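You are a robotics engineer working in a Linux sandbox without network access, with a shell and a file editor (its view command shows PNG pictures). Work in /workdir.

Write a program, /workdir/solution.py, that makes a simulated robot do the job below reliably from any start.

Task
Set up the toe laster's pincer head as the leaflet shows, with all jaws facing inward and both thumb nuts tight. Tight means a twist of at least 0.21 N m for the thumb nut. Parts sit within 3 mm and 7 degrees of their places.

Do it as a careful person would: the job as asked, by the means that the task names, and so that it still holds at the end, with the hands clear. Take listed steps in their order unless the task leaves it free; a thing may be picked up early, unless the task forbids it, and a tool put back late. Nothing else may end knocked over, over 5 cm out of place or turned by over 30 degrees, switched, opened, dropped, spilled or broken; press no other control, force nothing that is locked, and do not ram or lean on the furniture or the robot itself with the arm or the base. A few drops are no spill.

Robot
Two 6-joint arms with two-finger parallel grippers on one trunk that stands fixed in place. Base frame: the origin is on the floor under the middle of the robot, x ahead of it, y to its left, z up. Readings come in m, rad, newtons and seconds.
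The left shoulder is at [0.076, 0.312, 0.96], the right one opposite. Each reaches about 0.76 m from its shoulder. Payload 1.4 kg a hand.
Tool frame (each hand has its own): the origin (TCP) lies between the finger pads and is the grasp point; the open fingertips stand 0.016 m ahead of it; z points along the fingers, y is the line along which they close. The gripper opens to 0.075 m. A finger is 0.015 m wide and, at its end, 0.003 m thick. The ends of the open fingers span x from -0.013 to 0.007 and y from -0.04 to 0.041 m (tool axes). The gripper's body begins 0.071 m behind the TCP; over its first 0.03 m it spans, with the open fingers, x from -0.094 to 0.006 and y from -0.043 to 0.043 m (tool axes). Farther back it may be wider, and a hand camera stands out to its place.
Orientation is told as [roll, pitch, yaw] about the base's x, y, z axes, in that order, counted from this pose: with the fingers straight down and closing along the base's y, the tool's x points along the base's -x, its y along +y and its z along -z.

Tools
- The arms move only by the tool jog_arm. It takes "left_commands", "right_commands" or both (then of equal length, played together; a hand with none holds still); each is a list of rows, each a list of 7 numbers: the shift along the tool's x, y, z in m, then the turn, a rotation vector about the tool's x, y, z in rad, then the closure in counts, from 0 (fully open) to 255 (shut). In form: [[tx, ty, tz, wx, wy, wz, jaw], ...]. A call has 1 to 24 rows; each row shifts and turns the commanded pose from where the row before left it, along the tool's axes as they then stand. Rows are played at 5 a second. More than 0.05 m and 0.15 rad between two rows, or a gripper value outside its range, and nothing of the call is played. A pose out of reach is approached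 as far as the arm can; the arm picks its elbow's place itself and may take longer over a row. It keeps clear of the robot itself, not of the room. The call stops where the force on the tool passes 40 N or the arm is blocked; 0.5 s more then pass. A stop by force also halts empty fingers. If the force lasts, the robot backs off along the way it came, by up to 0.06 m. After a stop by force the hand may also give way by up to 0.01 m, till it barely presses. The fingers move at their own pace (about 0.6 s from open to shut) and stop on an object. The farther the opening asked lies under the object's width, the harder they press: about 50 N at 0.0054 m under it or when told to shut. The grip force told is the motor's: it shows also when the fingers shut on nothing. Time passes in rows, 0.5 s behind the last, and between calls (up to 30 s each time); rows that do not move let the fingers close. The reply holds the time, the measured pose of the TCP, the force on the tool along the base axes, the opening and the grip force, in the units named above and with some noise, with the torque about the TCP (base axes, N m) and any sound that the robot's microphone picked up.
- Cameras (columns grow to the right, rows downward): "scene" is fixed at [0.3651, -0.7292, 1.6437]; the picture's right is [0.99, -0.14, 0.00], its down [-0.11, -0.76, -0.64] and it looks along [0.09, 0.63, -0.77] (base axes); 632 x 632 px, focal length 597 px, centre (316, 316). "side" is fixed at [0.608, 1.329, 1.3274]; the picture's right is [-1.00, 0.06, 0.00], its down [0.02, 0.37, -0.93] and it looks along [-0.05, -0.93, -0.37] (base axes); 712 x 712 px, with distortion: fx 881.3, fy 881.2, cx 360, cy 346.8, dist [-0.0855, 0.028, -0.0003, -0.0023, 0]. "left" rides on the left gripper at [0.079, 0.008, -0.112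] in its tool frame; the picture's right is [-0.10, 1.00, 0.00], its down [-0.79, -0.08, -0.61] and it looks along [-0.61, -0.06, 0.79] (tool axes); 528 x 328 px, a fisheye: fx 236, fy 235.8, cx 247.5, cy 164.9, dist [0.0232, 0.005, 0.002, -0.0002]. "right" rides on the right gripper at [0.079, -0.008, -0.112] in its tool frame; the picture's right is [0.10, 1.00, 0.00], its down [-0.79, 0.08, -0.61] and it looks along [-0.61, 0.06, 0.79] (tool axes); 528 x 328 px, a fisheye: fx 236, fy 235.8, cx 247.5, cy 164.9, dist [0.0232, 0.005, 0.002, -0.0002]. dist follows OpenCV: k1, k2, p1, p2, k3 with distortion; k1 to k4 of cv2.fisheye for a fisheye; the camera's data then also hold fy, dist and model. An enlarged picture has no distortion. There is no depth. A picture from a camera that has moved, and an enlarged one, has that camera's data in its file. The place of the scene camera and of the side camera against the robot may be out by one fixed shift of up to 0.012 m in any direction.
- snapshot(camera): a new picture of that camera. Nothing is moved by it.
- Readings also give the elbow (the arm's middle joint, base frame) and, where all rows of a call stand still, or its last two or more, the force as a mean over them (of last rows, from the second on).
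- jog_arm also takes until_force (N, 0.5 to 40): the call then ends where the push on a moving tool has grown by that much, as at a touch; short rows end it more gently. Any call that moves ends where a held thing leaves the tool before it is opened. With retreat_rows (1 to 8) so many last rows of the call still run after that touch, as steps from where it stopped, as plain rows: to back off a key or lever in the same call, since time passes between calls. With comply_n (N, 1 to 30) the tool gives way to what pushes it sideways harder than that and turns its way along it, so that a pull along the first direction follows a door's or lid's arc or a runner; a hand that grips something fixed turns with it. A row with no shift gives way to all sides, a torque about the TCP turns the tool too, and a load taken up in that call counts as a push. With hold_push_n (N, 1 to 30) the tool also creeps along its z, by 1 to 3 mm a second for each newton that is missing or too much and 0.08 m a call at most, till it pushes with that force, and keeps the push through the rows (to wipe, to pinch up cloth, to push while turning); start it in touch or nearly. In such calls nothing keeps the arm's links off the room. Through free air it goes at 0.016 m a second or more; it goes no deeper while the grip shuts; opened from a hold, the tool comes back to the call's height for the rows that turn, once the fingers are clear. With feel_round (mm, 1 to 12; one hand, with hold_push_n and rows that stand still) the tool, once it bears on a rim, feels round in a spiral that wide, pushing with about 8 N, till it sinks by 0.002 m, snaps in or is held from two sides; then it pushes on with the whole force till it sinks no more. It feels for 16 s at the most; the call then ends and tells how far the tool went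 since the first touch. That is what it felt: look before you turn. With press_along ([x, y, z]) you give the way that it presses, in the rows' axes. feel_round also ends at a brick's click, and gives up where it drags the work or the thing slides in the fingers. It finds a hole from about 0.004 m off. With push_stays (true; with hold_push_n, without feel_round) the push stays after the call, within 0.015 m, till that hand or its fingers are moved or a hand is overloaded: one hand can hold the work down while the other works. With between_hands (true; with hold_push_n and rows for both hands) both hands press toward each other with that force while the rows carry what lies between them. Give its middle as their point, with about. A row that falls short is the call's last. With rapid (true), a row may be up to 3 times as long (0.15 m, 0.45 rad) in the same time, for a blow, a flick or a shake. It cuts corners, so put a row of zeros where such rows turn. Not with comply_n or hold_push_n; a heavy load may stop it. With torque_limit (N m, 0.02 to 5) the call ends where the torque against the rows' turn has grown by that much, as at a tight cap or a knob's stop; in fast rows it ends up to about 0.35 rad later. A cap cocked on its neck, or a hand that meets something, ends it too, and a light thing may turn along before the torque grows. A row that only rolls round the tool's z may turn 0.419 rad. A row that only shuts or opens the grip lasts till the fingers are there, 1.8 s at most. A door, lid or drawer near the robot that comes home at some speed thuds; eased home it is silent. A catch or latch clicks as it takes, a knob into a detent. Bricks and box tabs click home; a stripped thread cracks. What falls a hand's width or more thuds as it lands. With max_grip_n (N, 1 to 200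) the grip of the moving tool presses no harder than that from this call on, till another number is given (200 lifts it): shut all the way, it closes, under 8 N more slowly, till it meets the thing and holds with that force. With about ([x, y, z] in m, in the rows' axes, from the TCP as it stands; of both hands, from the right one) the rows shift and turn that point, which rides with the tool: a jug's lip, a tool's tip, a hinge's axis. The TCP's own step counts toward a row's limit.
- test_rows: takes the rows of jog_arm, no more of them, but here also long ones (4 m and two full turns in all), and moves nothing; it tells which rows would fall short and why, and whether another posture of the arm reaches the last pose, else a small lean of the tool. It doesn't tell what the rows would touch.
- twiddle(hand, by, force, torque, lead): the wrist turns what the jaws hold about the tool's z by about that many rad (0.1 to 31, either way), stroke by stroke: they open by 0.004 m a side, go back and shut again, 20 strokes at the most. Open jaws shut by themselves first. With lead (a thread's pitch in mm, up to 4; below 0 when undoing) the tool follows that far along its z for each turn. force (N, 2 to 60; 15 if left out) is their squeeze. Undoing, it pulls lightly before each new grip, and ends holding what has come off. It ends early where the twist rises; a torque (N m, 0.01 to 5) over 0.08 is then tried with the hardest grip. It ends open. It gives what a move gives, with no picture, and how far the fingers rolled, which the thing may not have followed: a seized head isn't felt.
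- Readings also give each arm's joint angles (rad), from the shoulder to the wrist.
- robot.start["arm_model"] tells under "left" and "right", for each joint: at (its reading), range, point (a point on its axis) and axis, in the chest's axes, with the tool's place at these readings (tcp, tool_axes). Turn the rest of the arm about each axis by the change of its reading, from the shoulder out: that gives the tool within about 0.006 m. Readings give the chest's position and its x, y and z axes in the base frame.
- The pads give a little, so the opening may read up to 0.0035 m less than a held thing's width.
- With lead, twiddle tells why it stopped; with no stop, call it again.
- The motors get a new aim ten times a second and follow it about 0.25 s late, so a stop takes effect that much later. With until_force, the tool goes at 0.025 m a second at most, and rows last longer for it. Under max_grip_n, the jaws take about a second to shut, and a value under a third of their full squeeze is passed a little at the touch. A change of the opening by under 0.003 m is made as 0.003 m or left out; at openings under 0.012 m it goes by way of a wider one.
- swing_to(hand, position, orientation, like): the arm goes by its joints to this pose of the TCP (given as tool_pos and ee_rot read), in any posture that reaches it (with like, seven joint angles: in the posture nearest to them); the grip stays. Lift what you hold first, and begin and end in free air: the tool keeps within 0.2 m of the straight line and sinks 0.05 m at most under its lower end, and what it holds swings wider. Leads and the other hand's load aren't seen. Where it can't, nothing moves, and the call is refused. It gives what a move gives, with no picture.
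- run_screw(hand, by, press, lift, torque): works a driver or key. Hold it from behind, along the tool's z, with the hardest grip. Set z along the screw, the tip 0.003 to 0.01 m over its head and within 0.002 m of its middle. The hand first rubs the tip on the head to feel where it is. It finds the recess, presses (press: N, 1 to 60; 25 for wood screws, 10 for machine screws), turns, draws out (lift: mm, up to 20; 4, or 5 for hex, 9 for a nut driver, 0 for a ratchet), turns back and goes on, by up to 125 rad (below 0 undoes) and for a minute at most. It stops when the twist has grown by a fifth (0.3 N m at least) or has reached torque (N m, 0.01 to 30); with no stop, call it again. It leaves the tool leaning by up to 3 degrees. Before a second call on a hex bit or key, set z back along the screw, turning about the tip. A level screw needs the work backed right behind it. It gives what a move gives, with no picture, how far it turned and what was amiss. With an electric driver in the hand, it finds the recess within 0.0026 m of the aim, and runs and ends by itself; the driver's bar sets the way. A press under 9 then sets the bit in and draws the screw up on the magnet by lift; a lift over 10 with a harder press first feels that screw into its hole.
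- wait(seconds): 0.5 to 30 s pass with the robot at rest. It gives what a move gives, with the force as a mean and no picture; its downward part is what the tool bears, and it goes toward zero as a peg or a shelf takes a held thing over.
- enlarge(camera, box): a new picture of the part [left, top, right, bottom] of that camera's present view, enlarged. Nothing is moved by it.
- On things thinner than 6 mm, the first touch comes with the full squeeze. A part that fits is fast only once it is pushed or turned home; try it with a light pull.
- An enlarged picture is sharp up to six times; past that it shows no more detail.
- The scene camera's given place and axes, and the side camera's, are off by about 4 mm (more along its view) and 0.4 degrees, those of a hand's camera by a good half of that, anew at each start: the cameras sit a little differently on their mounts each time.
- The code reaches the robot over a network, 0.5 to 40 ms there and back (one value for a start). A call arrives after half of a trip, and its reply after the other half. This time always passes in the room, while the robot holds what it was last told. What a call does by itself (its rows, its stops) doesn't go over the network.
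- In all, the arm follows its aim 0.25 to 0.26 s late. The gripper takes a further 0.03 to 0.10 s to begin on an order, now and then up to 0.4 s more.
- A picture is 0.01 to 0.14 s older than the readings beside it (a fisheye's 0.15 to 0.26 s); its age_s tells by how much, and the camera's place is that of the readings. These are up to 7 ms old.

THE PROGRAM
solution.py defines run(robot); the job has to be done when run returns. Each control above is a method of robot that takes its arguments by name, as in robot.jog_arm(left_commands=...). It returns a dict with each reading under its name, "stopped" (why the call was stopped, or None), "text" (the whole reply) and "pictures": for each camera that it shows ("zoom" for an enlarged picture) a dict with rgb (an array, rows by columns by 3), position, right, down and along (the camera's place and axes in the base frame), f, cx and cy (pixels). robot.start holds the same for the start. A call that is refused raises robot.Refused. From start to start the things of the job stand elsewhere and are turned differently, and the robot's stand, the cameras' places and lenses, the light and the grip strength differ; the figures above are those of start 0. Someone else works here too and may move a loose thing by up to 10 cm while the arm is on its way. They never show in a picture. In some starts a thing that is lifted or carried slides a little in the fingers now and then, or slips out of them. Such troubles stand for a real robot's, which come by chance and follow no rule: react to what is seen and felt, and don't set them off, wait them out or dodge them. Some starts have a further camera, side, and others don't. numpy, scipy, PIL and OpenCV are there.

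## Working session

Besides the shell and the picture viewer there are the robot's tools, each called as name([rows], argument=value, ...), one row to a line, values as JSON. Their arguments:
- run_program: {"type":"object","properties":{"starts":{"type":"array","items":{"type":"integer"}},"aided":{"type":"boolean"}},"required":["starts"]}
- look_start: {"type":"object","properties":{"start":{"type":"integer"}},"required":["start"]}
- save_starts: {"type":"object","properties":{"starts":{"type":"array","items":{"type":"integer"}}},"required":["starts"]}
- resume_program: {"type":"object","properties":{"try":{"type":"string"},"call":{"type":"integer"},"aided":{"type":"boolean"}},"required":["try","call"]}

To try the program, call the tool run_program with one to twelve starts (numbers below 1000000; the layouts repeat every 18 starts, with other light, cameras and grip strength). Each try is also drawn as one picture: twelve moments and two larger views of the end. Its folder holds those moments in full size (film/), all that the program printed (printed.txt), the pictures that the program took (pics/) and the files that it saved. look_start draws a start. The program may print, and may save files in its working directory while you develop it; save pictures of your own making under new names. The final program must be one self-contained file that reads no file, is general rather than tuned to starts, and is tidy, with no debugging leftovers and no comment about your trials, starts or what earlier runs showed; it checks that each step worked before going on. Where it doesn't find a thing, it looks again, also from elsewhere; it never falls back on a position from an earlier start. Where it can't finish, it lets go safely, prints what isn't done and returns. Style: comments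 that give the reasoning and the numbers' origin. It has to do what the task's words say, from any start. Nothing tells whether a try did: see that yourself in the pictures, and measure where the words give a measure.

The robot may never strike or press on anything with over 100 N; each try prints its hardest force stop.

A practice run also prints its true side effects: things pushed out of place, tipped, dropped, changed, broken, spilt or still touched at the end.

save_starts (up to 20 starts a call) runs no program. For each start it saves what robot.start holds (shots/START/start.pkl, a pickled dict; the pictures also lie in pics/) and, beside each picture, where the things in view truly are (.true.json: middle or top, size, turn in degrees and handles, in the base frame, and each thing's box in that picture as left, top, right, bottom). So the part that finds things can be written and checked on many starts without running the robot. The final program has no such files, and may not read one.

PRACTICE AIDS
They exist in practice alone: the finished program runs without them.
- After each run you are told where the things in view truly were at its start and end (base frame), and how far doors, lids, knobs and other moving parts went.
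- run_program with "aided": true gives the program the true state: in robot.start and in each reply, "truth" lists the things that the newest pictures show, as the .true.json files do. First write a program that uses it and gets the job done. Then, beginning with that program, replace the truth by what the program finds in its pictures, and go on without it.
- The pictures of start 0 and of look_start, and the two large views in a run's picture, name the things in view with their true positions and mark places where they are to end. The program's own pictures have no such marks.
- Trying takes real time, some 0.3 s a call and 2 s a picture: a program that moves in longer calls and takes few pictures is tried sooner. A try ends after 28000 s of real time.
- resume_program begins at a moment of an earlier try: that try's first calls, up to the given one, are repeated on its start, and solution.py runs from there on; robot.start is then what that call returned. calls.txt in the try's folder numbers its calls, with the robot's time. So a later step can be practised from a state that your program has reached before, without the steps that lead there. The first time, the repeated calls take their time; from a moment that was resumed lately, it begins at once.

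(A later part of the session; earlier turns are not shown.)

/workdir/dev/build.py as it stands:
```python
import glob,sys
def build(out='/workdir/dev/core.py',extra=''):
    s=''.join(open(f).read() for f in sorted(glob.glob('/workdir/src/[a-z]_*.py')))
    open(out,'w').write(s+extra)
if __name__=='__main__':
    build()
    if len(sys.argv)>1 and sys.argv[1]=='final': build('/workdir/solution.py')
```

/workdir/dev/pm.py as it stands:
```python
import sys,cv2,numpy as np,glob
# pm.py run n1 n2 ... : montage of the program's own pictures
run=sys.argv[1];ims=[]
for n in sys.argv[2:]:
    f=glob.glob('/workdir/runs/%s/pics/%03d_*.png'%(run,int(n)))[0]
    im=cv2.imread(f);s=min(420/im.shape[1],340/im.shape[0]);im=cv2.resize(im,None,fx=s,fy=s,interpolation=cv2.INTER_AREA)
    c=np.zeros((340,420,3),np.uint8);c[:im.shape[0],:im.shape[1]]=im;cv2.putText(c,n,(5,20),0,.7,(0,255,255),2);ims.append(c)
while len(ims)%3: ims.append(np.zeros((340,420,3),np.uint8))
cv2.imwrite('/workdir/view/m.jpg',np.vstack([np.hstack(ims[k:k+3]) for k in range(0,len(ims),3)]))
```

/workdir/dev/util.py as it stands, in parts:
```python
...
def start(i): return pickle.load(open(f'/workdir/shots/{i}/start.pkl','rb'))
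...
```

```bash
cd /workdir; python3 dev/pm.py 056_start333 174 179 183 209 212 213 216 217 222 226 227 231 234 235 238; sed -n 1,150p src/g_world.py
```

```text
# ================================================================ seeing the bench

class FixedCamera:
    def __init__(self, robot, name):
        self.robot, self.name, self.lens = robot, name, robot.start['pictures'][name]
        self.pose = told_pose(self.lens)
        self.bench_colour, self.bench_samples = None, []

    def whole(self):
        h, w = self.lens['rgb'].shape[:2]
        return self.enlarged([0, 0, w, h])

    def look(self, point, radius):
        c, lens = apply(inv(self.pose), point), self.lens
        xy = c[:2] / max(c[2], 0.01)
        u, v = [lens['cx'], lens['cy']] + lens['f'] * xy * (1 + lens.get('dist', [0])[0] * xy @ xy)
        box = box_around(u, v, lens['f'] * radius / norm(c), lens)
        return box and self.enlarged(box)

    def enlarged(self, box):
        view = View(self.robot.enlarge(camera=self.name, box=box)['pictures']['zoom'], self.pose)
        view.camera = self
        return view


BENCH_CELLS = np.mgrid[0.16:0.8:0.025, -0.7:0.71:0.025, BENCH + 0.012:1].reshape(3, -1).T
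UNKNOWN = BENCH + 0.085     # no loose part is taller: the height to keep to while some are not found
HEAD_TOP = BENCH + 0.125    # nothing can come to lie higher than on a thumb nut
ON_BENCH = leeway([20, 20, 0.7], [0.3, 0.3, 20])    # a thing that rests on the bench can only slide and turn
IN_SOCKET = leeway(1.5, 1.5)
FOUND = 0.45        # the score at which a thing counts as found where nothing was known of it
SURE = 0.22         # the score that bears it out where it was expected


class World:
    """What is known of the things on the bench, and the ways to find out more."""

    def __init__(self, robot):
        self.arms = [Arm(robot, side) for side in MIRROR]
        self.cameras = [FixedCamera(robot, name) for name in ('scene', 'side') if name in robot.start['pictures']]
        self.seats = leaflet_steps()
        self.things, self.head, self.leaflet = [], None, None
        self.leads = []     # (colour, place, weight): where a thing was last, or a patch that no shape has fitted
        self.unseen = np.ones(len(BENCH_CELLS))
        self.ground = None

    def missing(self):
        wanted = [seat.kind for seat in self.seats] + [HOLDER] * 2
        return [kind for kind in dict.fromkeys(wanted) if sum(t.kind is kind for t in self.things) < wanted.count(kind)]

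    def forget(self, thing):
        self.things.remove(thing)
        self.leads.append((thing.kind.colour, Relief(self.solids()).meets(np.r_[thing.middle[:2], HEAD_TOP], -EZ), 2))
        self.unseen = np.maximum(self.unseen, 0.1 + ramp(norm((BENCH_CELLS - thing.middle)[:, :2]), 0.25, 0.08))

    def stake_out(self):
        """There is surely bench between the things as they were found; nothing is put down beyond."""
        self.ground = ConvexHull(np.vstack([apply(T, solid.corners)[:, :2] for solid, T in self.solids()]))

    def solids(self, but=None):
        held = [arm.load for arm in self.arms]
        return [(t.kind.solid, t.pose) for t in self.things if t is not but and t not in held]

    def screens(self, view, but=None):
        """All known solids that show in the picture."""
        solids = self.solids(but) + [(TRUNK, np.eye(4))]
        for arm in self.arms:
            solids += arm.hand(arm.tool) if view.camera is arm else arm.body(arm.joints)
            if arm.load not in (None, but):
                solids.append((arm.load.kind.solid, arm.tool @ arm.grip))
        eye, axis = view.pose[:3, 3], view.rays(view.size / 2)
        field = np.arccos((view.rays(view.size * [[0, 0], [0, 1], [1, 0], [1, 1]]) @ axis).min())

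        def shows(solid, T):
            to = apply(T, solid.middle) - eye
            return norm(to) < solid.radius or np.arccos(unit(to) @ axis) < field + np.arcsin(solid.radius / norm(to))
        return [pair for pair in solids if shows(*pair)]

    def learn_bench_colour(self, view):
        """From the bare bench round the head."""
        P = apply(self.head.pose, np.mgrid[-0.2:0.15:0.015, -0.45:0.45:0.015, 0:1].reshape(3, -1).T)
        P = P[view.within(view.project(P))]
        P = P[~hidden(P + MM * EZ, view.pose[:3, 3], self.screens(view))]
        u, v = view.project(P).astype(int).T
        view.camera.bench_samples += list(np.log(view.soft[v, u] + 8))
        if view.camera.bench_samples:
            view.camera.bench_colour = np.median(view.camera.bench_samples, 0)

    @staticmethod
    def paint(view, colour):
        """How much each pixel has the colour. Exposure, shade and glare differ from place to place, so
        pixels are told against the bench within some 50 mm of them."""
        if not view.paints:
            tone = np.log(view.soft + 8) - view.camera.bench_colour.astype(np.float32)
            r, g, b = np.moveaxis(tone[4::8, 4::8], -1, 0)
            bench = np.exp(-0.5 * (((r - g) / 0.06) ** 2 + ((g - b) / 0.06) ** 2 + (g / 0.4) ** 2))
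            spread = min(0.05 * view.scale(view.on_level(view.size / 2, BENCH)) / 8, 25)
            near = cv2.GaussianBlur(np.dstack([r * bench, g * bench, b * bench, bench]), (0, 0), spread)
            r, g, b = np.moveaxis(tone - cv2.resize(near[..., :3] / (near[..., 3:] + 0.01), tuple(view.size)), -1, 0)
            view.paints['tones'] = r - g, g - b, g
        if colour not in view.paints:
            view.paints[colour] = COLOURS[colour](*view.paints['tones']).astype(np.float32)
        return view.paints[colour]

    def judge(self, view, kind, fit, screens):
        """Scores a fit from 0 to 1 by its edges, by the colour within it, and by the lack of it round it."""
        middle, eye = apply(fit.pose, kind.solid.middle), view.pose[:3, 3]
        shape = view.silhouette(kind.solid, fit.pose, painted_only=True)
        width = max(3, int(4 * MM * view.scale(middle)))
        swollen = cv2.dilate(shape.astype(np.uint8), np.ones((2 * width + 1,) * 2, np.uint8))
        rim = swollen > view.silhouette(kind.solid, fit.pose)
        shares = []
        for mask in (shape, rim):
            v, u = np.nonzero(mask)
            v, u = v[::len(v) // 300 + 1], u[::len(u) // 300 + 1]
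            seen = ~hidden(eye + view.rays(np.c_[u, v]) * norm(middle - eye), eye, screens)
            shares.append(self.paint(view, kind.colour)[v, u][seen].sum() / (seen.sum() + 10))
        fit.kind, fit.fill = kind, shares[0] - shares[1]
        fit.score = fit.match * fit.points / (fit.points + 15) * (0.35 + 0.65 * ramp(fit.fill, 0, 0.6))
        return fit

    def spot(self, view, kind, poses, reach, but=None, prior=ON_BENCH, keep=4):
        """The best fit of the kind in the picture, within `reach` mm of any of these poses."""
        screens, fits = self.screens(view, but), [Fit(poses[0])]
        for T in search(view, kind.solid, poses, reach, self.paint(view, kind.colour), screens, keep):
            fits.append(self.judge(view, kind, refine(view, kind.solid, T, prior, screens, reach=4), screens))
        return max(fits, key=lambda fit: fit.score)

    # ---- the fixtures

    def find_head(self, camera):
        """Its blue paint gives it away: no other patch of that size on the bench has it."""
        view = camera.whole()
        r, g, b = np.moveaxis(np.log(view.soft + 4), -1, 0)
        blue = (ramp(b - r, 0.3, 0.6) * ramp(b - g, 0.1, 0.25)).astype(np.float32)
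        grid = np.moveaxis(np.mgrid[0.15:0.9:0.005, -0.6:0.6:0.005, 0:1][..., 0], 0, -1) + (BENCH + 0.012) * EZ
        uv = view.project(grid).astype(np.float32)
        share = cv2.blur(cv2.remap(blue, uv[..., 0], uv[..., 1], cv2.INTER_LINEAR), (52, 52))
        at = grid[np.unravel_index(share.argmax(), share.shape)] * [1, 1, 0] + BENCH * EZ
        screens = self.screens(view)
        poses = search(view, HEAD.solid, [frame(rot_z(a * DEG), at) for a in range(-30, 31, 5)], 60, blue, screens, 2)
        return max([refine(view, HEAD.solid, T, leeway([20, 20, 5], [0.5, 0.5, 5]), screens, 10) for T in poses]
                   + [Fit(frame(None, at))], key=lambda fit: fit.match)

    def sight_head(self, view, shift, turn):
        """The head as this picture has it, taken to be within so many mm and degrees of where it is known."""
        screens, T = self.screens(view, self.head), self.head.pose
        poses = [T]
```

View /workdir/view/m.jpg

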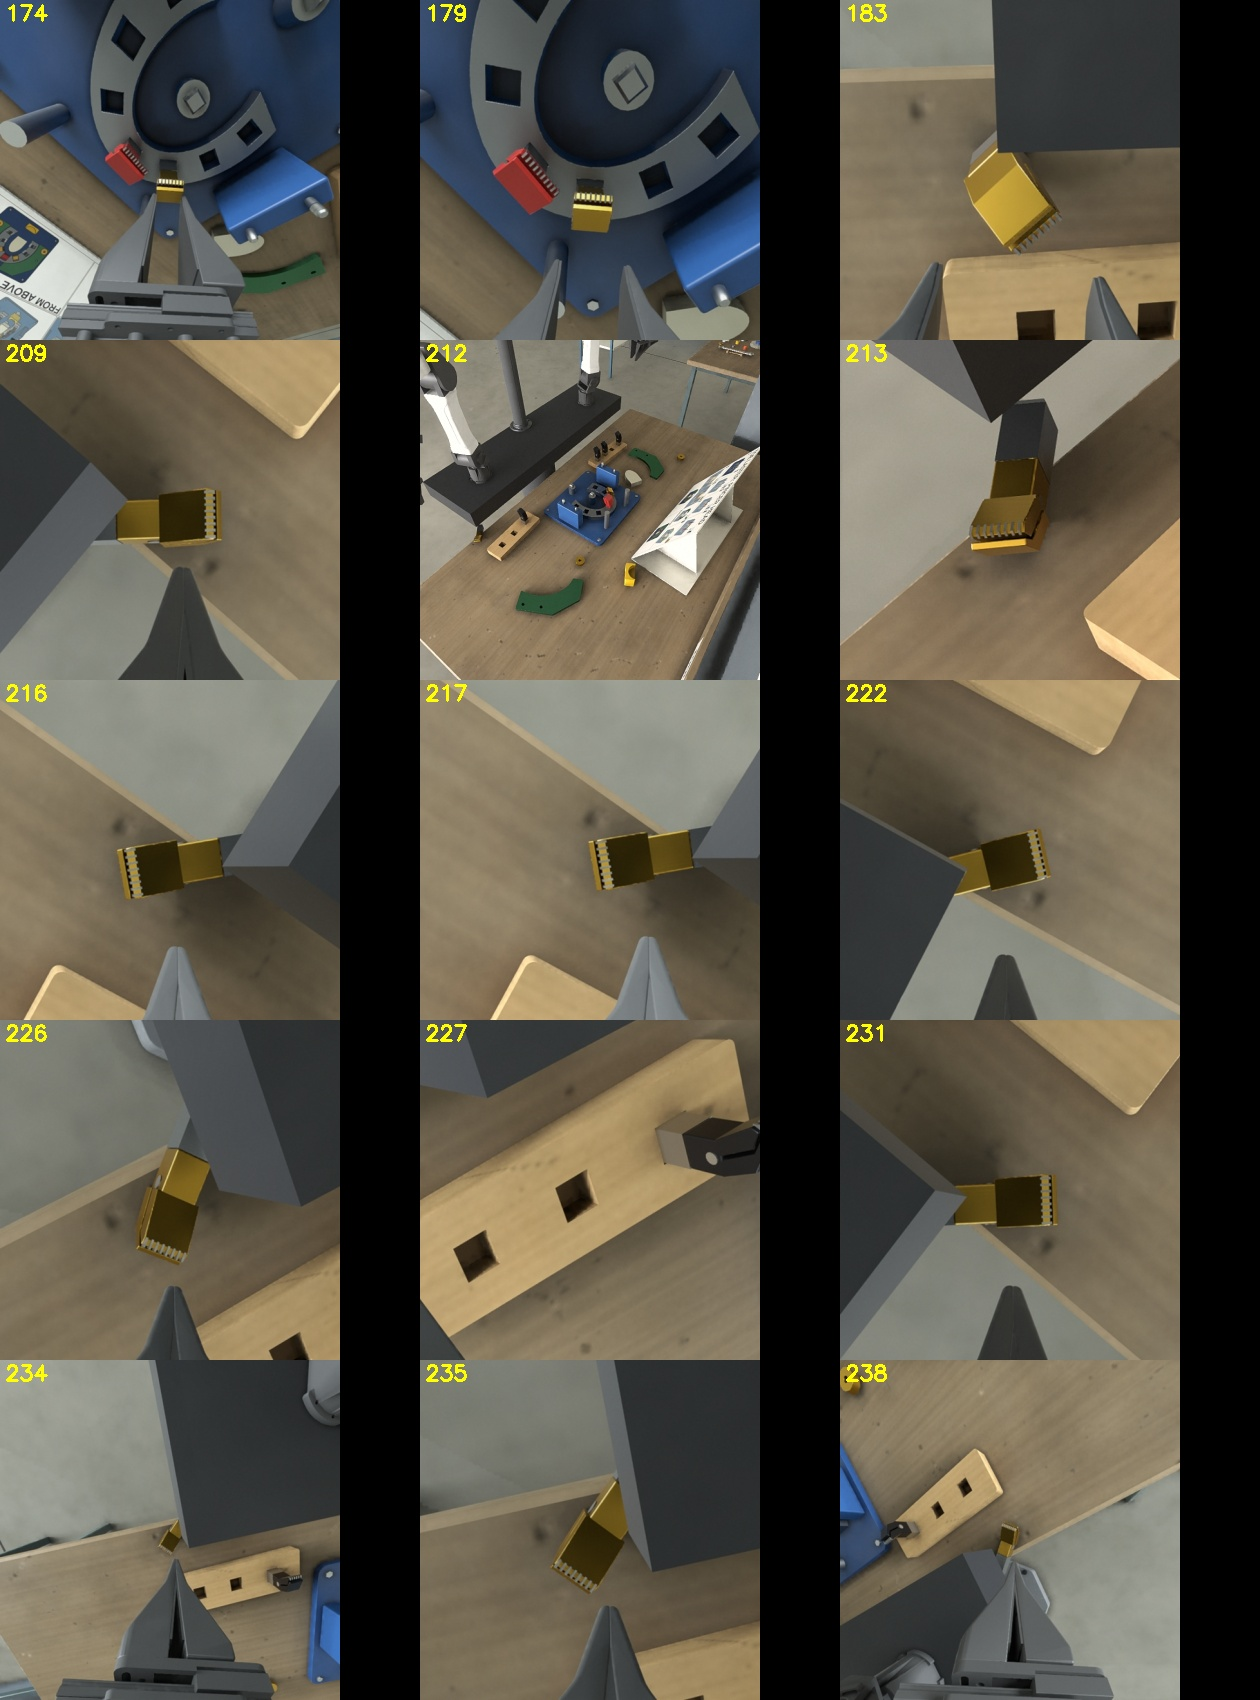

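```bash
cd /workdir; grep -n "TRUNK" src/b_models.py src/d_arm.py src/c_vision.py | head; sed -n 20,104p src/b_models.py; cat > solution.py <<'E'
def run(robot):
    print(robot.start['stopped']); print(robot.start['text'][:900])
E
```

```text
src/b_models.py:104:TRUNK = Solid([Prism(span(-83, 172, -430, 430), 790, 870)] + [Prism(circle(120, (60, y)), 860, 1000) for y in (300, -300)])
    prisms = [Prism(box_ring(250, 270, corner=15), 0, 12, fillet=1, hide='b'),
              Prism(horseshoe, 12, 30, False, [box_ring(18.6, 16.6, (x, y), a) for x, y, a in SOCKETS], hide='bs')]
    for x, top in ((-4, 50), (-95, 40)):
        prisms += [Prism(circle(25, (x, 0)), 12, top, False, hide='b')]
        prisms += peg(box_ring(12, 12, (x, 0)), box_ring(8.8, 8.8, (x, 0)), top, top + 13, 2.8)
    for s in (1, -1):
        prisms += [Prism(circle(16, (98.8, 62 * s)), 12, 88, False, hide='b'),
                   Prism(span(-56, 30, 99 * s, 125 * s), 12, 88, fillet=3, hide='b')]
        for x, top in ((-38, 107), (14, 101)):
            prisms += peg(circle(8.2, (x, 112 * s)), circle(5.2, (x, 112 * s)), 88, top, 1.5, 'bt')
        prisms += [Prism(circle(9.4, (x, 120 * s), 12), 12, 15, False, hide='bs') for x in (110, -110)]
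    return Solid(prisms, 2)


def pincer_solid(width):
    """Origin under the foot of the steel shank, jaws toward x."""
    front = [(9, 48), (17.9, 67.4), (15.6, 71.4), (8, 66.8), (1.2, 48)]
    rear = [(-1.2, 48), (6.4, 67.1), (14, 71.9), (12.2, 73.9), (-2.9, 66), (-9, 48)]
    return Solid([Prism(box_ring(14.8, 12.8), 0, 2.8, False, taper=box_ring(18, 16), hide='ts'),
                  Prism(box_ring(18, 16), 2.8, 30, False), Prism(box_ring(17.6, 15.6), 30, 48, hide='bt')]
                 + [Prism(jaw, -width / 2, width / 2, pose=SIDEWAYS) for jaw in (front, rear)], 1, 0.1)


def pad_solid():
    """Origin at the mouth of its square socket, the round tip toward x."""
    outline = np.vstack([arc(40, 24, -np.pi / 2, np.pi / 2, 17), [(-32, 23), (-32, -23)]])
    return Solid([Prism(outline, 0, 14, holes=[box_ring(12.6, 12.6)], hide='t'), Prism(outline, 14, 20, hide='b')])


def guide_solid():
    """Origin at the mouth of its square socket; the hollow opens toward x."""
    ring, half = box_ring(28, 54, corner=3), np.arccos(3.45 / 24.2)
    top = np.vstack([[(14, 25.5), (11, 27)], ring[6:18], [(11, -27), (14, -25.5)],
                     arc(24.2, 24.2, np.pi + half, np.pi - half, 17, (17.45, 0))])
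    return Solid([Prism(ring, 0, 19, holes=[box_ring(12.6, 12.6)], hide='t'), Prism(ring, 19, 20, hide='bt'),
                  Prism(top, 20, 38, hide='b'), Prism(span(13.9, 14, -22, 22), 19, 20, hide='bs')])


def plate_solid():
    """Origin under the stud's hole, x toward the pin's hole. Turned over, it fits the right side."""
    hollow = arc(98.8, 80, np.arcsin(12.5 / 80), np.arccos(-43.7 / 98.8), 25, (26, -112))
    outline = np.vstack([[(-17.7, 16), (88.3, 16), (154.2, -36.7), (154.2, -99.5)], hollow])
    return Solid([Prism(outline, 0, 10, holes=[circle(8.6), circle(8.6, (52, 0))], hide='s')], 2.5, 0.3)


def nut_solid():
    """The knob has twelve sides, near enough to a circle; its collar goes below."""
    return Solid([Prism(circle(29.6, n=28), 5.4, 16, holes=[circle(8.8)]), Prism(circle(17.2), 0, 5.4, hide='t')], 1, 0.3)


def holder_solid():
    """Its sockets lie along the middle line, y; holders differ in how many they have."""
    return Solid([Prism(box_ring(60, 190, corner=5), 0, 20)], 2.5)


def leaflet_solid():
    """The board leans back at 60 degrees on a foot; origin under the middle of its lower edge."""
    return Solid([Prism(span(0, 306, -210, 210), -1, 0, pose=frame(rot(-60 * DEG * EY)), hide='bs'),
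                  Prism([(3, 0), (193, 0), (154, 260)], -205, 205, False, pose=SIDEWAYS, hide='bts')], 6)


# ================================================================ the hand
# Tool frame; read off pictures of the gripper taken square-on against a millimetre grid.

# Sections through one finger: z, its -x edge, its +x edge, its thickness.
FINGER = [(16, -6.5, 6.5, 3), (0, -18, 6.5, 5.5), (-20, -34, 6.5, 10), (-37, -53, 6.5, 17), (-48, -71, 7, 21),
          (-57, -96, 7, 24), (-73, -96, 7, 24)]


def finger_solid(s):
    """The finger on the side s of y, as it lies when the hand is shut."""
    return Solid([Prism(span(a1, b1, 0, s * t1), z1, z0, taper=span(a0, b0, 0, s * t0), hide='bt' if z0 < 16 else 'b')
                  for (z0, a0, b0, t0), (z1, a1, b1, t1) in zip(FINGER, FINGER[1:])], 0.6)


FINGERS = {s: finger_solid(s) for s in (1, -1)}
PALM = Solid([Prism(span(-96, 7, -42, 42), -93, -57), Prism(circle(59, (-44, 0), 12), -200, -93)])
HAND_CAMERA = Solid([Prism(span(72, 103, -20, 20), -139, -108), Prism(span(-15, 72, -13, 13), -131, -120)])
# The wrist motor stands out forward from the link that carries the roll joint.
WRIST = Solid([Prism(span(30, 100, -34, 34), -34, 45), Prism(span(-35, 35, -38, 38), 0, 105)])
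FOREARM = Solid([Prism([(-45, -40), (45, -40), (280, 20), (280, 100), (20, 100)], -45, 45, pose=SIDEWAYS)])
UPPER_ARM = Solid([Prism(span(-50, 50, -55, 55), -45, 305)])
# Base frame: the plate that carries both arms, and their two feet. The robot keeps clear of itself by its
# readings, so the plate is taken 6 mm larger.
TRUNK = Solid([Prism(span(-83, 172, -430, 430), 790, 870)] + [Prism(circle(120, (60, y)), 860, 1000) for y in (300, -300)])
```

resume_program(try="056_start333", call=162)

```text
start 333: the program ran to its end; ended at 257 s after 0 calls; force stops 0; side effects: none; picture: runs/057_start333/film.png
truly, at the start (base frame, m): toe pincer middle [0.326, -0.299, 0.777], turned 164.0 degrees; corner pincer middle [0.241, 0.298, 0.777], turned -45.0 degrees; corner pincer middle [0.187, -0.43, 0.777], turned 130.0 degrees; side pincer middle [0.274, 0.238, 0.783], turned -96.0 degrees; side pincer middle [0.248, -0.31, 0.783], turned -88.0 degrees; side pincer middle [0.265, 0.146, 0.783], turned -96.0 degrees; side pincer middle [0.26, 0.101, 0.783], turned -96.0 degrees; insole pad middle [0.428, 0.099, 0.75], turned 60.0 degrees; last guide middle [0.642, -0.273, 0.759], turned -61.0 degrees; wiper plate middle [0.424, 0.215, 0.745], turned -91.0 degrees; wiper plate middle [0.488, -0.454, 0.745], turned 117.0 degrees; thumb nut middle [0.53, 0.325, 0.748], turned 25.0 degrees; thumb nut middle [0.492, -0.319, 0.748], turned 87.0 degrees; pincer holder middle [0.272, 0.169, 0.75], turned -96.0 degrees; pincer holder middle [0.255, -0.365, 0.75], turned -88.0 degrees
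truly, at the end (base frame, m): toe pincer middle [0.449, -0.1, 0.789], turned -91.0 degrees; corner pincer middle [0.432, -0.066, 0.789], turned -43.0 degrees; corner pincer middle [0.159, -0.431, 0.753], turned -138.0 degrees; side pincer middle [0.274, 0.238, 0.783], turned -96.0 degrees; side pincer middle [0.248, -0.31, 0.783], turned -88.0 degrees; side pincer middle [0.265, 0.146, 0.783], turned -96.0 degrees; side pincer middle [0.26, 0.101, 0.783], turned -96.0 degrees; insole pad middle [0.428, 0.099, 0.75], turned 60.0 degrees; last guide middle [0.642, -0.273, 0.759], turned -61.0 degrees; wiper plate middle [0.424, 0.215, 0.745], turned -91.0 degrees; wiper plate middle [0.488, -0.454, 0.745], turned 117.0 degrees; thumb nut middle [0.53, 0.325, 0.748], turned 25.0 degrees; thumb nut middle [0.492, -0.319, 0.748], turned 87.0 degrees; pincer holder middle [0.255, -0.365, 0.75], turned -88.0 degrees
stopped in row 3 (right hand): the held thing left the tool; the commanded pose is now the measured one
time: 257.1
left_tool_pos: [0.1558, 0.5229, 1.005]
left_ee_rot: [0.028, 0.015, 1.131]
left_force: [0.6, 0.1, 0.3]
left_torque: [0.06, 0.0, 0.01]
left_gripper_width: 0.0307
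left_finger_force: 0.1
left_joint angles: [-1.143, 0.072, 0.0, 1.655, 1.431, 1.599, -0.012]
left_elbow: [0.0758, 0.335, 1.2229]
right_tool_pos: [0.1869, -0.4284, 0.8327]
right_ee_rot: [-0.004, 0.222, -0.106]
right_force: [0.8, 0.3, -1.5]
right_torque: [-0.04, 0.03, -0.01]
right_gripper_width: 0.0
right_finger_force: 42.0
right_joint angles: [-0.585, 0.183, 0.0, 2.325, 0.831, 1.676, -0.468]
right_elbow: [0.1171, -0.338, 1.22]
right joints allow a turn about the tool's z of: [2.443, -1.571]
chest position: [0.0001, -0.0, 0.9598]
chest axes: [[1.0, 0.0, 0.0], [0.0, 1.0, 0.0], [0.0, 0.0, 1.0]]
stopped in row 3 (right hand): the held thing left the tool; the commanded pose is now the measured one
```

```bash
cd /workdir; cp final_056.py solution.py; cat src/d_arm.py | sed -n 95,330p
```

```text
    on its mount, and that of the whole arm on the trunk. USUAL and SPREAD say what to expect of them."""

    USUAL = np.r_[np.zeros(6), 0, 0.05, 0.15, 0.2, 0.2, 0, 0.13, 0.02, 0, 0.02, 0.04, 0.03, np.zeros(10), -0.6, 0] * DEG
    SPREAD = np.r_[np.full(6, 3 * DEG), np.array([1, 5, 10, 20, 40, 1, 4, 3, 1, 3, 4, 4]) / 100 * DEG,
                   np.full(3, 2.5 * MM), np.full(3, 0.3 * DEG), np.full(3, 15 * MM), np.array([0.5, 0.6, 0.01]) * DEG]

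    def __init__(self, robot, side):
        self.robot, self.side = robot, side
        self.errors = self.USUAL.copy()
        self.drift = np.zeros(6)        # the way each joint last went, -1 to 1: the side its play lies on
        self.q = None
        self.note(robot.start)
        self.aim = self.q.copy()        # the joint angles of the commanded pose
        self.doubt = np.inf             # how many calls have added to the commanded pose since it was set
        self.jaw = 0
        self.load = self.grip = self.held_width = None      # the thing in the hand, its pose in the tool frame
        self.thrust = np.zeros(3)                           # the force that the empty fingertips are to exert
        self.trying, self.failures = None, []               # tool poses: the one now tried, and those that failed
        self.bench_colour, self.bench_samples = None, []
        # How far friction leaves each joint behind its aim, going down and going up; learnt on the way.
        self.lag = np.array([[4, 17, 5, 8, 9, 7], [4, 11, 5, 8, 9, 7]]) * 0.001
        self.lens = robot.start['pictures'][side]
        self.mount = inv(tool_at(side, self.q)) @ told_pose(self.lens)

    # ---- where it is

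    def note(self, reply):
        q = np.delete(np.array(reply[self.side + '_joint angles'], float), 2)    # the third reading is a dummy
        if self.q is not None:
            self.drift = np.clip(self.drift + (q - self.q) / 0.0025, -1, 1)
        self.q, self.reply = q, reply
        self.width = reply[self.side + '_gripper_width']
        return reply

    def bent(self, q, drift):
        """What has to be added to the readings q to get the true joint angles."""
        e = self.errors
        return e[:6] + e[6:12] * gravity_torques(self.side, q) - e[12:18] * drift

    @property
    def joints(self):
        return self.q + self.bent(self.q, self.drift)

    @property
    def base(self):
        return nudged(np.eye(4), self.errors[24:], shoulder(self.side))

    def links(self, joints):
        base = self.base
        return [base @ T for T in links(self.side, joints)]

    def tool_at(self, joints):
        return self.base @ tool_at(self.side, joints)

    def joints_for(self, T):
        return joints_for(self.side, inv(self.base) @ T)

    @property
    def tool(self):
        return self.tool_at(self.joints)

    def camera_on_tool(self):
        return nudged(self.mount, self.errors[18:24])

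    def slack(self, joints):
        """How far (rad) a posture is from the nearest joint stop or from a straight elbow; < 0 if beyond."""
        q = joints - self.errors[:6]
        room = np.minimum(np.minimum(q - LOW, HIGH - q).min(-1), np.minimum(q, joints)[..., 2] - 0.42)
        return np.nan_to_num(room, nan=-1)

    def solve(self, T, slack=0.03):
        joints = self.joints_for(T)
        return joints if np.all(self.slack(joints) > slack) else None

    # ---- looking

    def look(self, point, radius):
        """An enlarged picture of what lies within `radius` of the point, or None if that is out of view."""
        camera, lens = self.tool @ self.camera_on_tool(), self.lens
        c = apply(inv(camera), point)
        if c[2] < 0.3 * norm(c):
            return None
        off_axis = np.arccos(c[2] / norm(c))
        u, v = [lens['cx'], lens['cy']] + lens['f'] * off_axis * (1 + lens['dist'][0] * off_axis ** 2) * unit(c[:2])
        box = box_around(u, v, lens['f'] * np.arctan(radius / norm(c)), lens)
        if box is None:
            return None
        view = View(self.robot.enlarge(camera=self.side, box=box)['pictures']['zoom'], camera)
        view.camera = self
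        return view

    def whole(self):
        return self.look(apply(self.tool @ self.mount, 0.3 * EZ), 0.45)

    def hand(self, T):
        """The hand as (solid, pose) pairs."""
        return [(FINGERS[s], shifted(T, s * self.width / 2 * T[:3, 1])) for s in (1, -1)] + [(PALM, T)]

    def body(self, joints):
        frames, T = self.links(joints), self.tool_at(joints)
        return self.hand(T) + [(HAND_CAMERA, T), (WRIST, frames[4]), (FOREARM, frames[2]), (UPPER_ARM, frames[1])]

    def still_holds(self):
        return self.width > 0.5 * self.held_width

    # ---- moving

    def send(self, rows, **options):
        """False if the call was stopped. A row that the robot shortens, to keep clear of itself, stops
        nothing, but leaves the commanded pose short as well."""
        for k in range(0, len(rows), 24):
            reply = self.note(self.robot.jog_arm(**{self.side + '_commands': rows[k:k + 24]}, **options))
            self.doubt += 1
            if reply['stopped'] or 'out of reach' in reply['text']:
                self.aim, self.doubt = self.q.copy(), np.inf
                return False
        return True

    def play(self, aims, rest=1, **options):
        """Commands these joint angles one a row, and then `rest` rows for the arm to come to rest."""
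        rows, T = [], tool_at(self.side, self.aim)
        for aim in np.clip(aims, LOW + 0.003, HIGH - 0.003):
            whole = gap(tool_at(self.side, aim), T)
            # A row may be 0.05 m and 0.15 rad long.
            n = int(max(norm(whole[:3]) / 0.045, norm(whole[3:]) / 0.135)) + 1
            for following in tool_at(self.side, np.linspace(self.aim, aim, n + 1)[1:]):
                rows.append([*map(float, gap(inv(T) @ following, np.eye(4))), self.jaw])
                T = following
            self.aim = aim
        return self.send(rows + [[0] * 6 + [self.jaw]] * rest, **options)

    def set_aim(self, aim):
        """Commands joint angles close to the present ones outright. Rows only add to the commanded pose,
        which strays by some tenths of a mm with each call and is changed by a stop; a swing sets it anew.
        Near a joint's stop the robot might pick another posture for a swing, so there it has to be a row."""
        T = tool_at(self.side, aim)
        turn = Rotation.from_matrix(T[:3, :3] @ DOWN).as_euler('xyz')
        try:
            if min((aim - LOW).min(), (HIGH - aim).min()) > 0.02:
                stopped = self.note(self.robot.swing_to(hand=self.side, position=T[:3, 3].tolist(), orientation=turn.tolist(),
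                                                        like=np.insert(aim, 2, 0).tolist()))['stopped']
                self.aim, self.doubt = (self.q.copy(), np.inf) if stopped else (aim, 0)
                return not stopped
        except self.robot.Refused:
            pass
        return self.play([aim], rest=0)

    def follow(self, path, pace=0.03, rest=1, **options):
        """Goes through these true postures at up to `pace` m a row, easing in and out. Each joint's aim
        runs ahead by its lag, so that friction does not bend the path."""
        if self.doubt > 5:
            self.set_aim(self.aim)
        path = np.vstack([self.joints, path])
        path = np.vstack([path[:1]] + [np.linspace(a, b, 6)[1:] for a, b in zip(path, path[1:])])
        tips = tool_at(self.side, path)[:, :3, 3]
        rows = np.r_[0, np.cumsum(np.maximum(norm(np.diff(tips, axis=0)) / pace, norm(np.diff(path, axis=0)) / (4.5 * pace)))]
        n = int(rows[-1] + min(rows[-1], 2)) + 1
        speed = np.minimum(np.minimum(np.arange(n) + 1, n - np.arange(n)), 3)
        at = np.r_[0, np.cumsum(speed)] / speed.sum() * rows[-1]
        path = np.stack([np.interp(at, rows, column) for column in path.T], -1)
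        aims, lead, drift = [], self.lead(), self.drift
        for before, joints in zip(path, path[1:]):
            step = joints - before
            lead, drift = np.clip(lead + 8 * step, -self.lag[0], self.lag[1]), np.clip(drift + step / 0.0015, -1, 1)
            aims.append(joints - self.bent(joints - self.errors[:6], drift) + self.brace(joints) + lead)
        start = self.q
        done = self.play(aims, rest, **options)
        way = np.sign(path[-1] - path[max(-4, -len(path))])
        self.learn_lag(way * (way * (self.q - start) > 0.02) * done)
        return done

    def brace(self, joints):
        """How far the motors have to aim ahead to bear a load or to push; they know only the arm's own weight."""
        kind = self.load and self.load.kind
        point, force = (apply(self.grip, kind.centre), kind.weight * EZ) if kind else (TIP, self.thrust)
        return force @ jacobian(self.side, joints, point)[:3] / STIFFNESS

    def bear(self, thrust):
        """Stays where it is, but leaves its load's weight to what is below, and exerts this force instead."""
        unbraced = self.aim - self.brace(self.joints)
        self.load, self.thrust = None, thrust
        return self.set_aim(unbraced + self.brace(self.joints))

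    def lead(self):
        """How far friction has the motors' aims ahead of the joints. The robot meets a pose only to some 0.6 mm, anew
        for each command; the straighter the elbow, the more that is in angle. An elbow that is farther
        from its aim than friction explains is mostly that, and not to be made up for."""
        lead, scatter = self.aim - self.q - self.brace(self.joints), 0.6 * MM / (0.13 * np.sin(max(self.q[2] - 0.24, 0.1)))
        beyond = lead[2] - np.clip(lead[2], -self.lag[0, 2], self.lag[1, 2])
        return lead - STRETCH * beyond * scatter ** 2 / (scatter ** 2 + 0.004 ** 2)

    def learn_lag(self, way):
        lead = self.lead()
        for j in np.flatnonzero(way):
            behind = way[j] * lead[j]
            if -0.01 < behind < 0.03:
                k = int(way[j] > 0)
                self.lag[k, j] = max(0.001, 0.75 * self.lag[k, j] + 0.25 * behind)

    def line(self, goal, pace=0.012, **options):
        """Goes straight to the pose; False if that is out of reach or the arm was stopped."""
        T = self.tool
        whole = gap(goal, T)
        n = int(max(norm(whole[:3]) / 0.008, norm(whole[3:]) / 0.05)) + 1
        path = self.solve(np.array([nudged(T, whole * (k + 1) / n) for k in range(n)]), -0.01)
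        return path is not None and self.follow(path, pace, **options)

    def inch(self, miss, point, care=(1, 1, 1)):
        """One small step to take out the miss (a nudge at that point of the tool). Each joint that has to
        break loose lands some 2 mrad off, so only those that do more good than that are moved.
        care: the weight of a mm along x, y and z; a degree counts as a mm and a half."""
        W = np.r_[np.divide(care, MM), np.full(3, 1.5 / DEG)]
        J, miss = W[:, None] * jacobian(self.side, self.joints, point), W * miss
        best = (np.inf, None)
        for choice in range(1, 64):
            free = (choice >> np.arange(6)) % 2 == 1
            step = np.zeros(6)
            step[free] = np.linalg.solve(J[:, free].T @ J[:, free] + np.eye(free.sum()) / 0.05 ** 2, J[:, free].T @ miss)
            cost = norm(J @ step - miss) ** 2 + (J[:, free] ** 2).sum() * 0.0015 ** 2
            if cost < best[0]:
                best = (cost, step)
        step, way = best[1], np.sign(best[1])
        lead, lag = self.lead(), np.where(way > 0, self.lag[1], self.lag[0])
        play = self.errors[12:18] * (way - self.drift) * (way != 0)
        lead = np.where(way != 0, way * np.maximum(0.8 * lag, way * lead), np.clip(lead, -0.3 * self.lag[0], 0.3 * self.lag[1]))
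        return self.set_aim(self.q + step + play + lead + self.brace(self.joints))

    def settle(self, goal, point=(0, 0, 0), within=0.7, care=(1, 1, 0.4), tries=8):
        """Inches on till that point of the tool is within so many mm of where the goal has it."""
        for _ in range(tries):
            miss = gap(goal, self.tool, point)
            if norm(miss[:3] * care) < within * MM and norm(miss[3:]) < max(within, 0.7) * DEG:
                return True
            if not self.inch(miss, point, care):
                break
        return False
```

```bash
cd /workdir; awk '$2>440 && $2<600 {printf "%s:%d:%s ", $1,$2,substr($4,1,3)}' runs/056_start333/calls.txt; echo; ls runs/056_start333/pics | grep png | sort -n | awk -F_ '$1>265 && $1<345 {printf "%s ",$1}'; python3 dev/pm.py 056_start333 243 244 249 251 267 270 274 278 282 283 286 289
```

```text
243:441:swi 244:446:jog 245:446:enl 246:446:enl 247:458:jog 248:462:jog 249:462:enl 250:465:jog 251:465:enl 252:465:enl 253:465:enl 254:466:enl 255:466:enl 256:466:enl 257:466:enl 258:466:enl 259:466:enl 260:466:enl 261:467:enl 262:467:enl 263:471:jog 264:471:enl 265:471:enl 266:480:jog 267:480:enl 268:480:enl 269:481:enl 270:483:swi 271:488:jog 272:489:jog 273:489:enl 274:489:enl 275:500:jog 276:503:jog 277:503:enl 278:503:enl 279:514:jog 280:516:jog 281:516:enl 282:516:enl 283:523:swi 284:528:jog 285:531:jog 286:531:enl 287:531:enl 288:538:jog 289:538:enl 290:538:enl 291:549:jog 292:550:jog 293:550:enl 294:550:enl 295:561:jog 296:563:jog 297:563:enl 298:563:enl 299:568:enl 300:590:jog 301:591:swi 302:596:jog 303:598:jog 304:598:enl 305:599:jog 306:599:enl 
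266 267 269 270 273 274 275 277 278 282 283 286 289 290 291 292 293 294 295 296 297 298 299 300 302 303 305 306 307 311 312 316 317 320 321 326 327 329 330 333 334 338 339 340 
```

View /workdir/view/m.jpg

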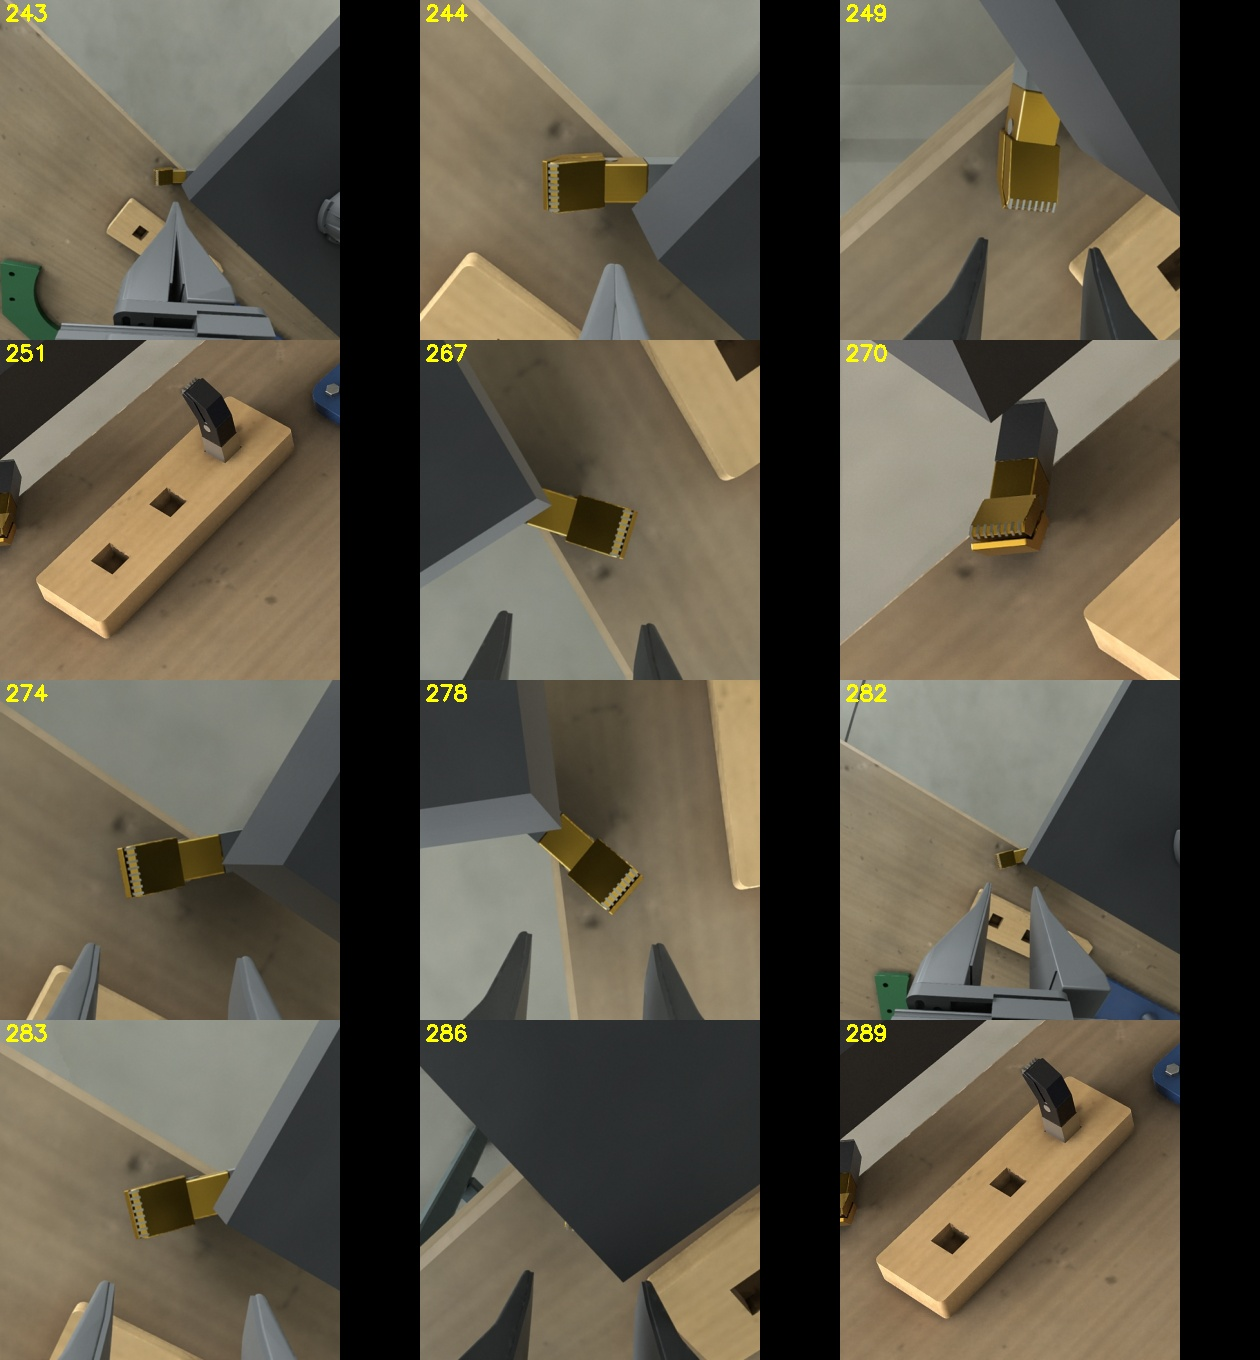

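```bash
cd /workdir; cat dev/ed.py; grep -n "Relief(" src/*.py; cat dev/util.py | head -60; cat dev/probe_resume.py | tail -30; (cd dev; export OMP_NUM_THREADS=1 OPENBLAS_NUM_THREADS=1; python3 build.py >/dev/null; cp ../final_056.py ../solution.py; (python3 plan_test.py 0 1 2 3 4 5 6 7 8 > /tmp/pa.txt 2>&1 &) ; (python3 plan_test.py 10 9 11 12 13 14 15 16 17 > /tmp/pb.txt 2>&1 &) )
```

```text
def sub(p,old,new):
    p='/workdir/src/'+p if '/' not in p else p
    s=open(p).read();assert s.count(old)>=1,(p,old);open(p,'w').write(s.replace(old,new))
def cut(p,a,b,new):
    """replace from the start of a up to (not including) b; b None = end of file"""
    p='/workdir/src/'+p if '/' not in p else p
    s=open(p).read();i=s.index(a);j=len(s) if b is None else s.index(b,i+1);open(p,'w').write(s[:i]+new+s[j:])
src/g_world.py:55:        self.leads.append((thing.kind.colour, Relief(self.solids()).meets(np.r_[thing.middle[:2], HEAD_TOP], -EZ), 2))
src/g_world.py:260:        P, relief = apply(fit.pose, fit.kind.solid.skin(4)), Relief(self.solids())
src/g_world.py:264:                        and not Relief(self.solids(), 0).clear(P, (6, 5)))
src/g_world.py:269:        bench, relief, loose = Relief([]), Relief(self.solids()), leeway(6, 10)
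src/g_world.py:299:                at = Relief(self.solids()).meets(view.pose[:3, 3], ray)
src/g_world.py:316:        odds = self.unseen * ramp(reach, 0.72, 0.55) * (Relief(self.solids()).over(BENCH_CELLS) > 0)
src/h_job.py:34:        return Relief(self.world.solids(but), UNKNOWN if wary else BENCH)
src/h_job.py:190:        return Relief([(seat.kind.solid, world.head.pose @ seat.pose) for seat in earlier if not seat.thing]
import sys,pickle,json,glob,time,os
sys.path.insert(0,'/workdir/dev')
import core
from core import *
from mont import mont
np.set_printoptions(precision=3,suppress=True,linewidth=170)
def draw(v,S,T,img=None,col=(0,255,0),z=1,screens=(),gamma=0.75):
    if img is None: img=cv2.resize((255*(v.rgb[...,::-1]/255.)**gamma).astype(np.uint8),None,fx=z,fy=z,interpolation=cv2.INTER_CUBIC)
    P,uv,n,_=v.edge_points(S,T,screens)
    for p in (uv+0.5)*z-0.5: cv2.circle(img,tuple(int(round(x*16)) for x in p),12,col,-1,cv2.LINE_AA,4)
    return img
def loadcam(f):
    c=json.load(open(f+'.json'));c['rgb']=cv2.imread(f+'.png')[...,::-1].copy();return c
def start(i): return pickle.load(open(f'/workdir/shots/{i}/start.pkl','rb'))
from truth import truth
def truth_pose(t):
    c=np.array(t['centre']);c[2]=t['foot_top_z'][0];T=frame(rot_z(t['yaw']*DEG),c);name=t['name']
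    if name=='pincer holder': return T@level(0,0,0,-90)
    if 'pincer' in name: return T@level(0,0,0,-90)@level(-4.8,0,0)
    if name=='leaflet': return T@level(0,0,0,90)@level(-96.5,0,0)
    if name=='insole pad': return T@level(0,0,0,90)@level(-4,0,0)
    if name=='wiper plate':
        if t['tilt']: return T@level(0,0,0,-90)@level(-68,-42,0)@frame(np.diag([1.,-1,-1]),(0,0,0.01))
        return T@level(0,0,0,90)@level(-68,42,0)
    return T@level(0,0,0,90)
KINDS={k.name:k for k in (TOE,CORNER,SIDE,PAD,GUIDE,PLATE,NUT,LEAFLET,HOLDER,HEAD)}
def things_from(tr):
    out=[]
    for t in tr:
        T=truth_pose(t);name=t['name']
        k=KINDS[name]
        if 'pincer' in name and name!='pincer holder' and t['tilt']>20:
            T=level(0,0,0,t['yaw'])@k.rests[3];T=shifted(T,np.r_[t['centre'][:2],BENCH])
        out.append(Thing(k,T))
    return out
def layout_truth(i):
    T={}
    for s in (i%18,i%18+18,i%18+36):
        for t in truth(s): T[(t['name'],round(t['centre'][0],2),round(t['centre'][1],2))]=t
    out=[]
    for t in T.values():
        if not any(o['name']==t['name'] and norm(np.subtract(o['centre'],t['centre']))<0.02 for o in out): out.append(t)
    return out
class FakeRobot:
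    def __init__(s,i): s.start=start(i)
def pic_of(run,n):
    g=lambda f:cv2.resize(cv2.imread(f,0),(24,24),interpolation=cv2.INTER_AREA).astype(float).ravel()
    a=g(f'/workdir/runs/{run}/v{n:03d}.jpg')
    return loadcam(max(glob.glob(f'/workdir/runs/{run}/pics/*zoom.png'),key=lambda f:np.corrcoef(a,g(f))[0,1])[:-4])
import os
os.environ['OMP_NUM_THREADS']=os.environ['OPENBLAS_NUM_THREADS']='1'
import sys
sys.path.insert(0,'/workdir/dev')
from harness import *
DONE=12
def run(robot):
    start=dict(robot.wait(seconds=0.5));start['pictures']={}
    for c in ('scene','left','right','side'):
        try: start['pictures'][c]=robot.snapshot(camera=c)['pictures'][c]
        except robot.Refused: pass
    robot.start=start
    def prepare(job):
        w=job.world;ff=job.find_fixtures;fill=job.fill;ga=job.gauge_arm
        def reseat():
            for seat in w.seats[:DONE]: seat.thing.pose=w.head.pose@seat.pose
        def find():
            ff()
            for seat in w.seats[:DONE]:
                t=Thing(seat.kind,w.head.pose@seat.pose);t.seat=seat;seat.thing=t;seat.tight=True;w.things.append(t)
        job.find_fixtures=find
        job.gauge_arm=lambda arm:(ga(arm),reseat())[0]
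        job.fill=lambda seat:True if seat.done else fill(seat)
    main(robot,prepare)
```

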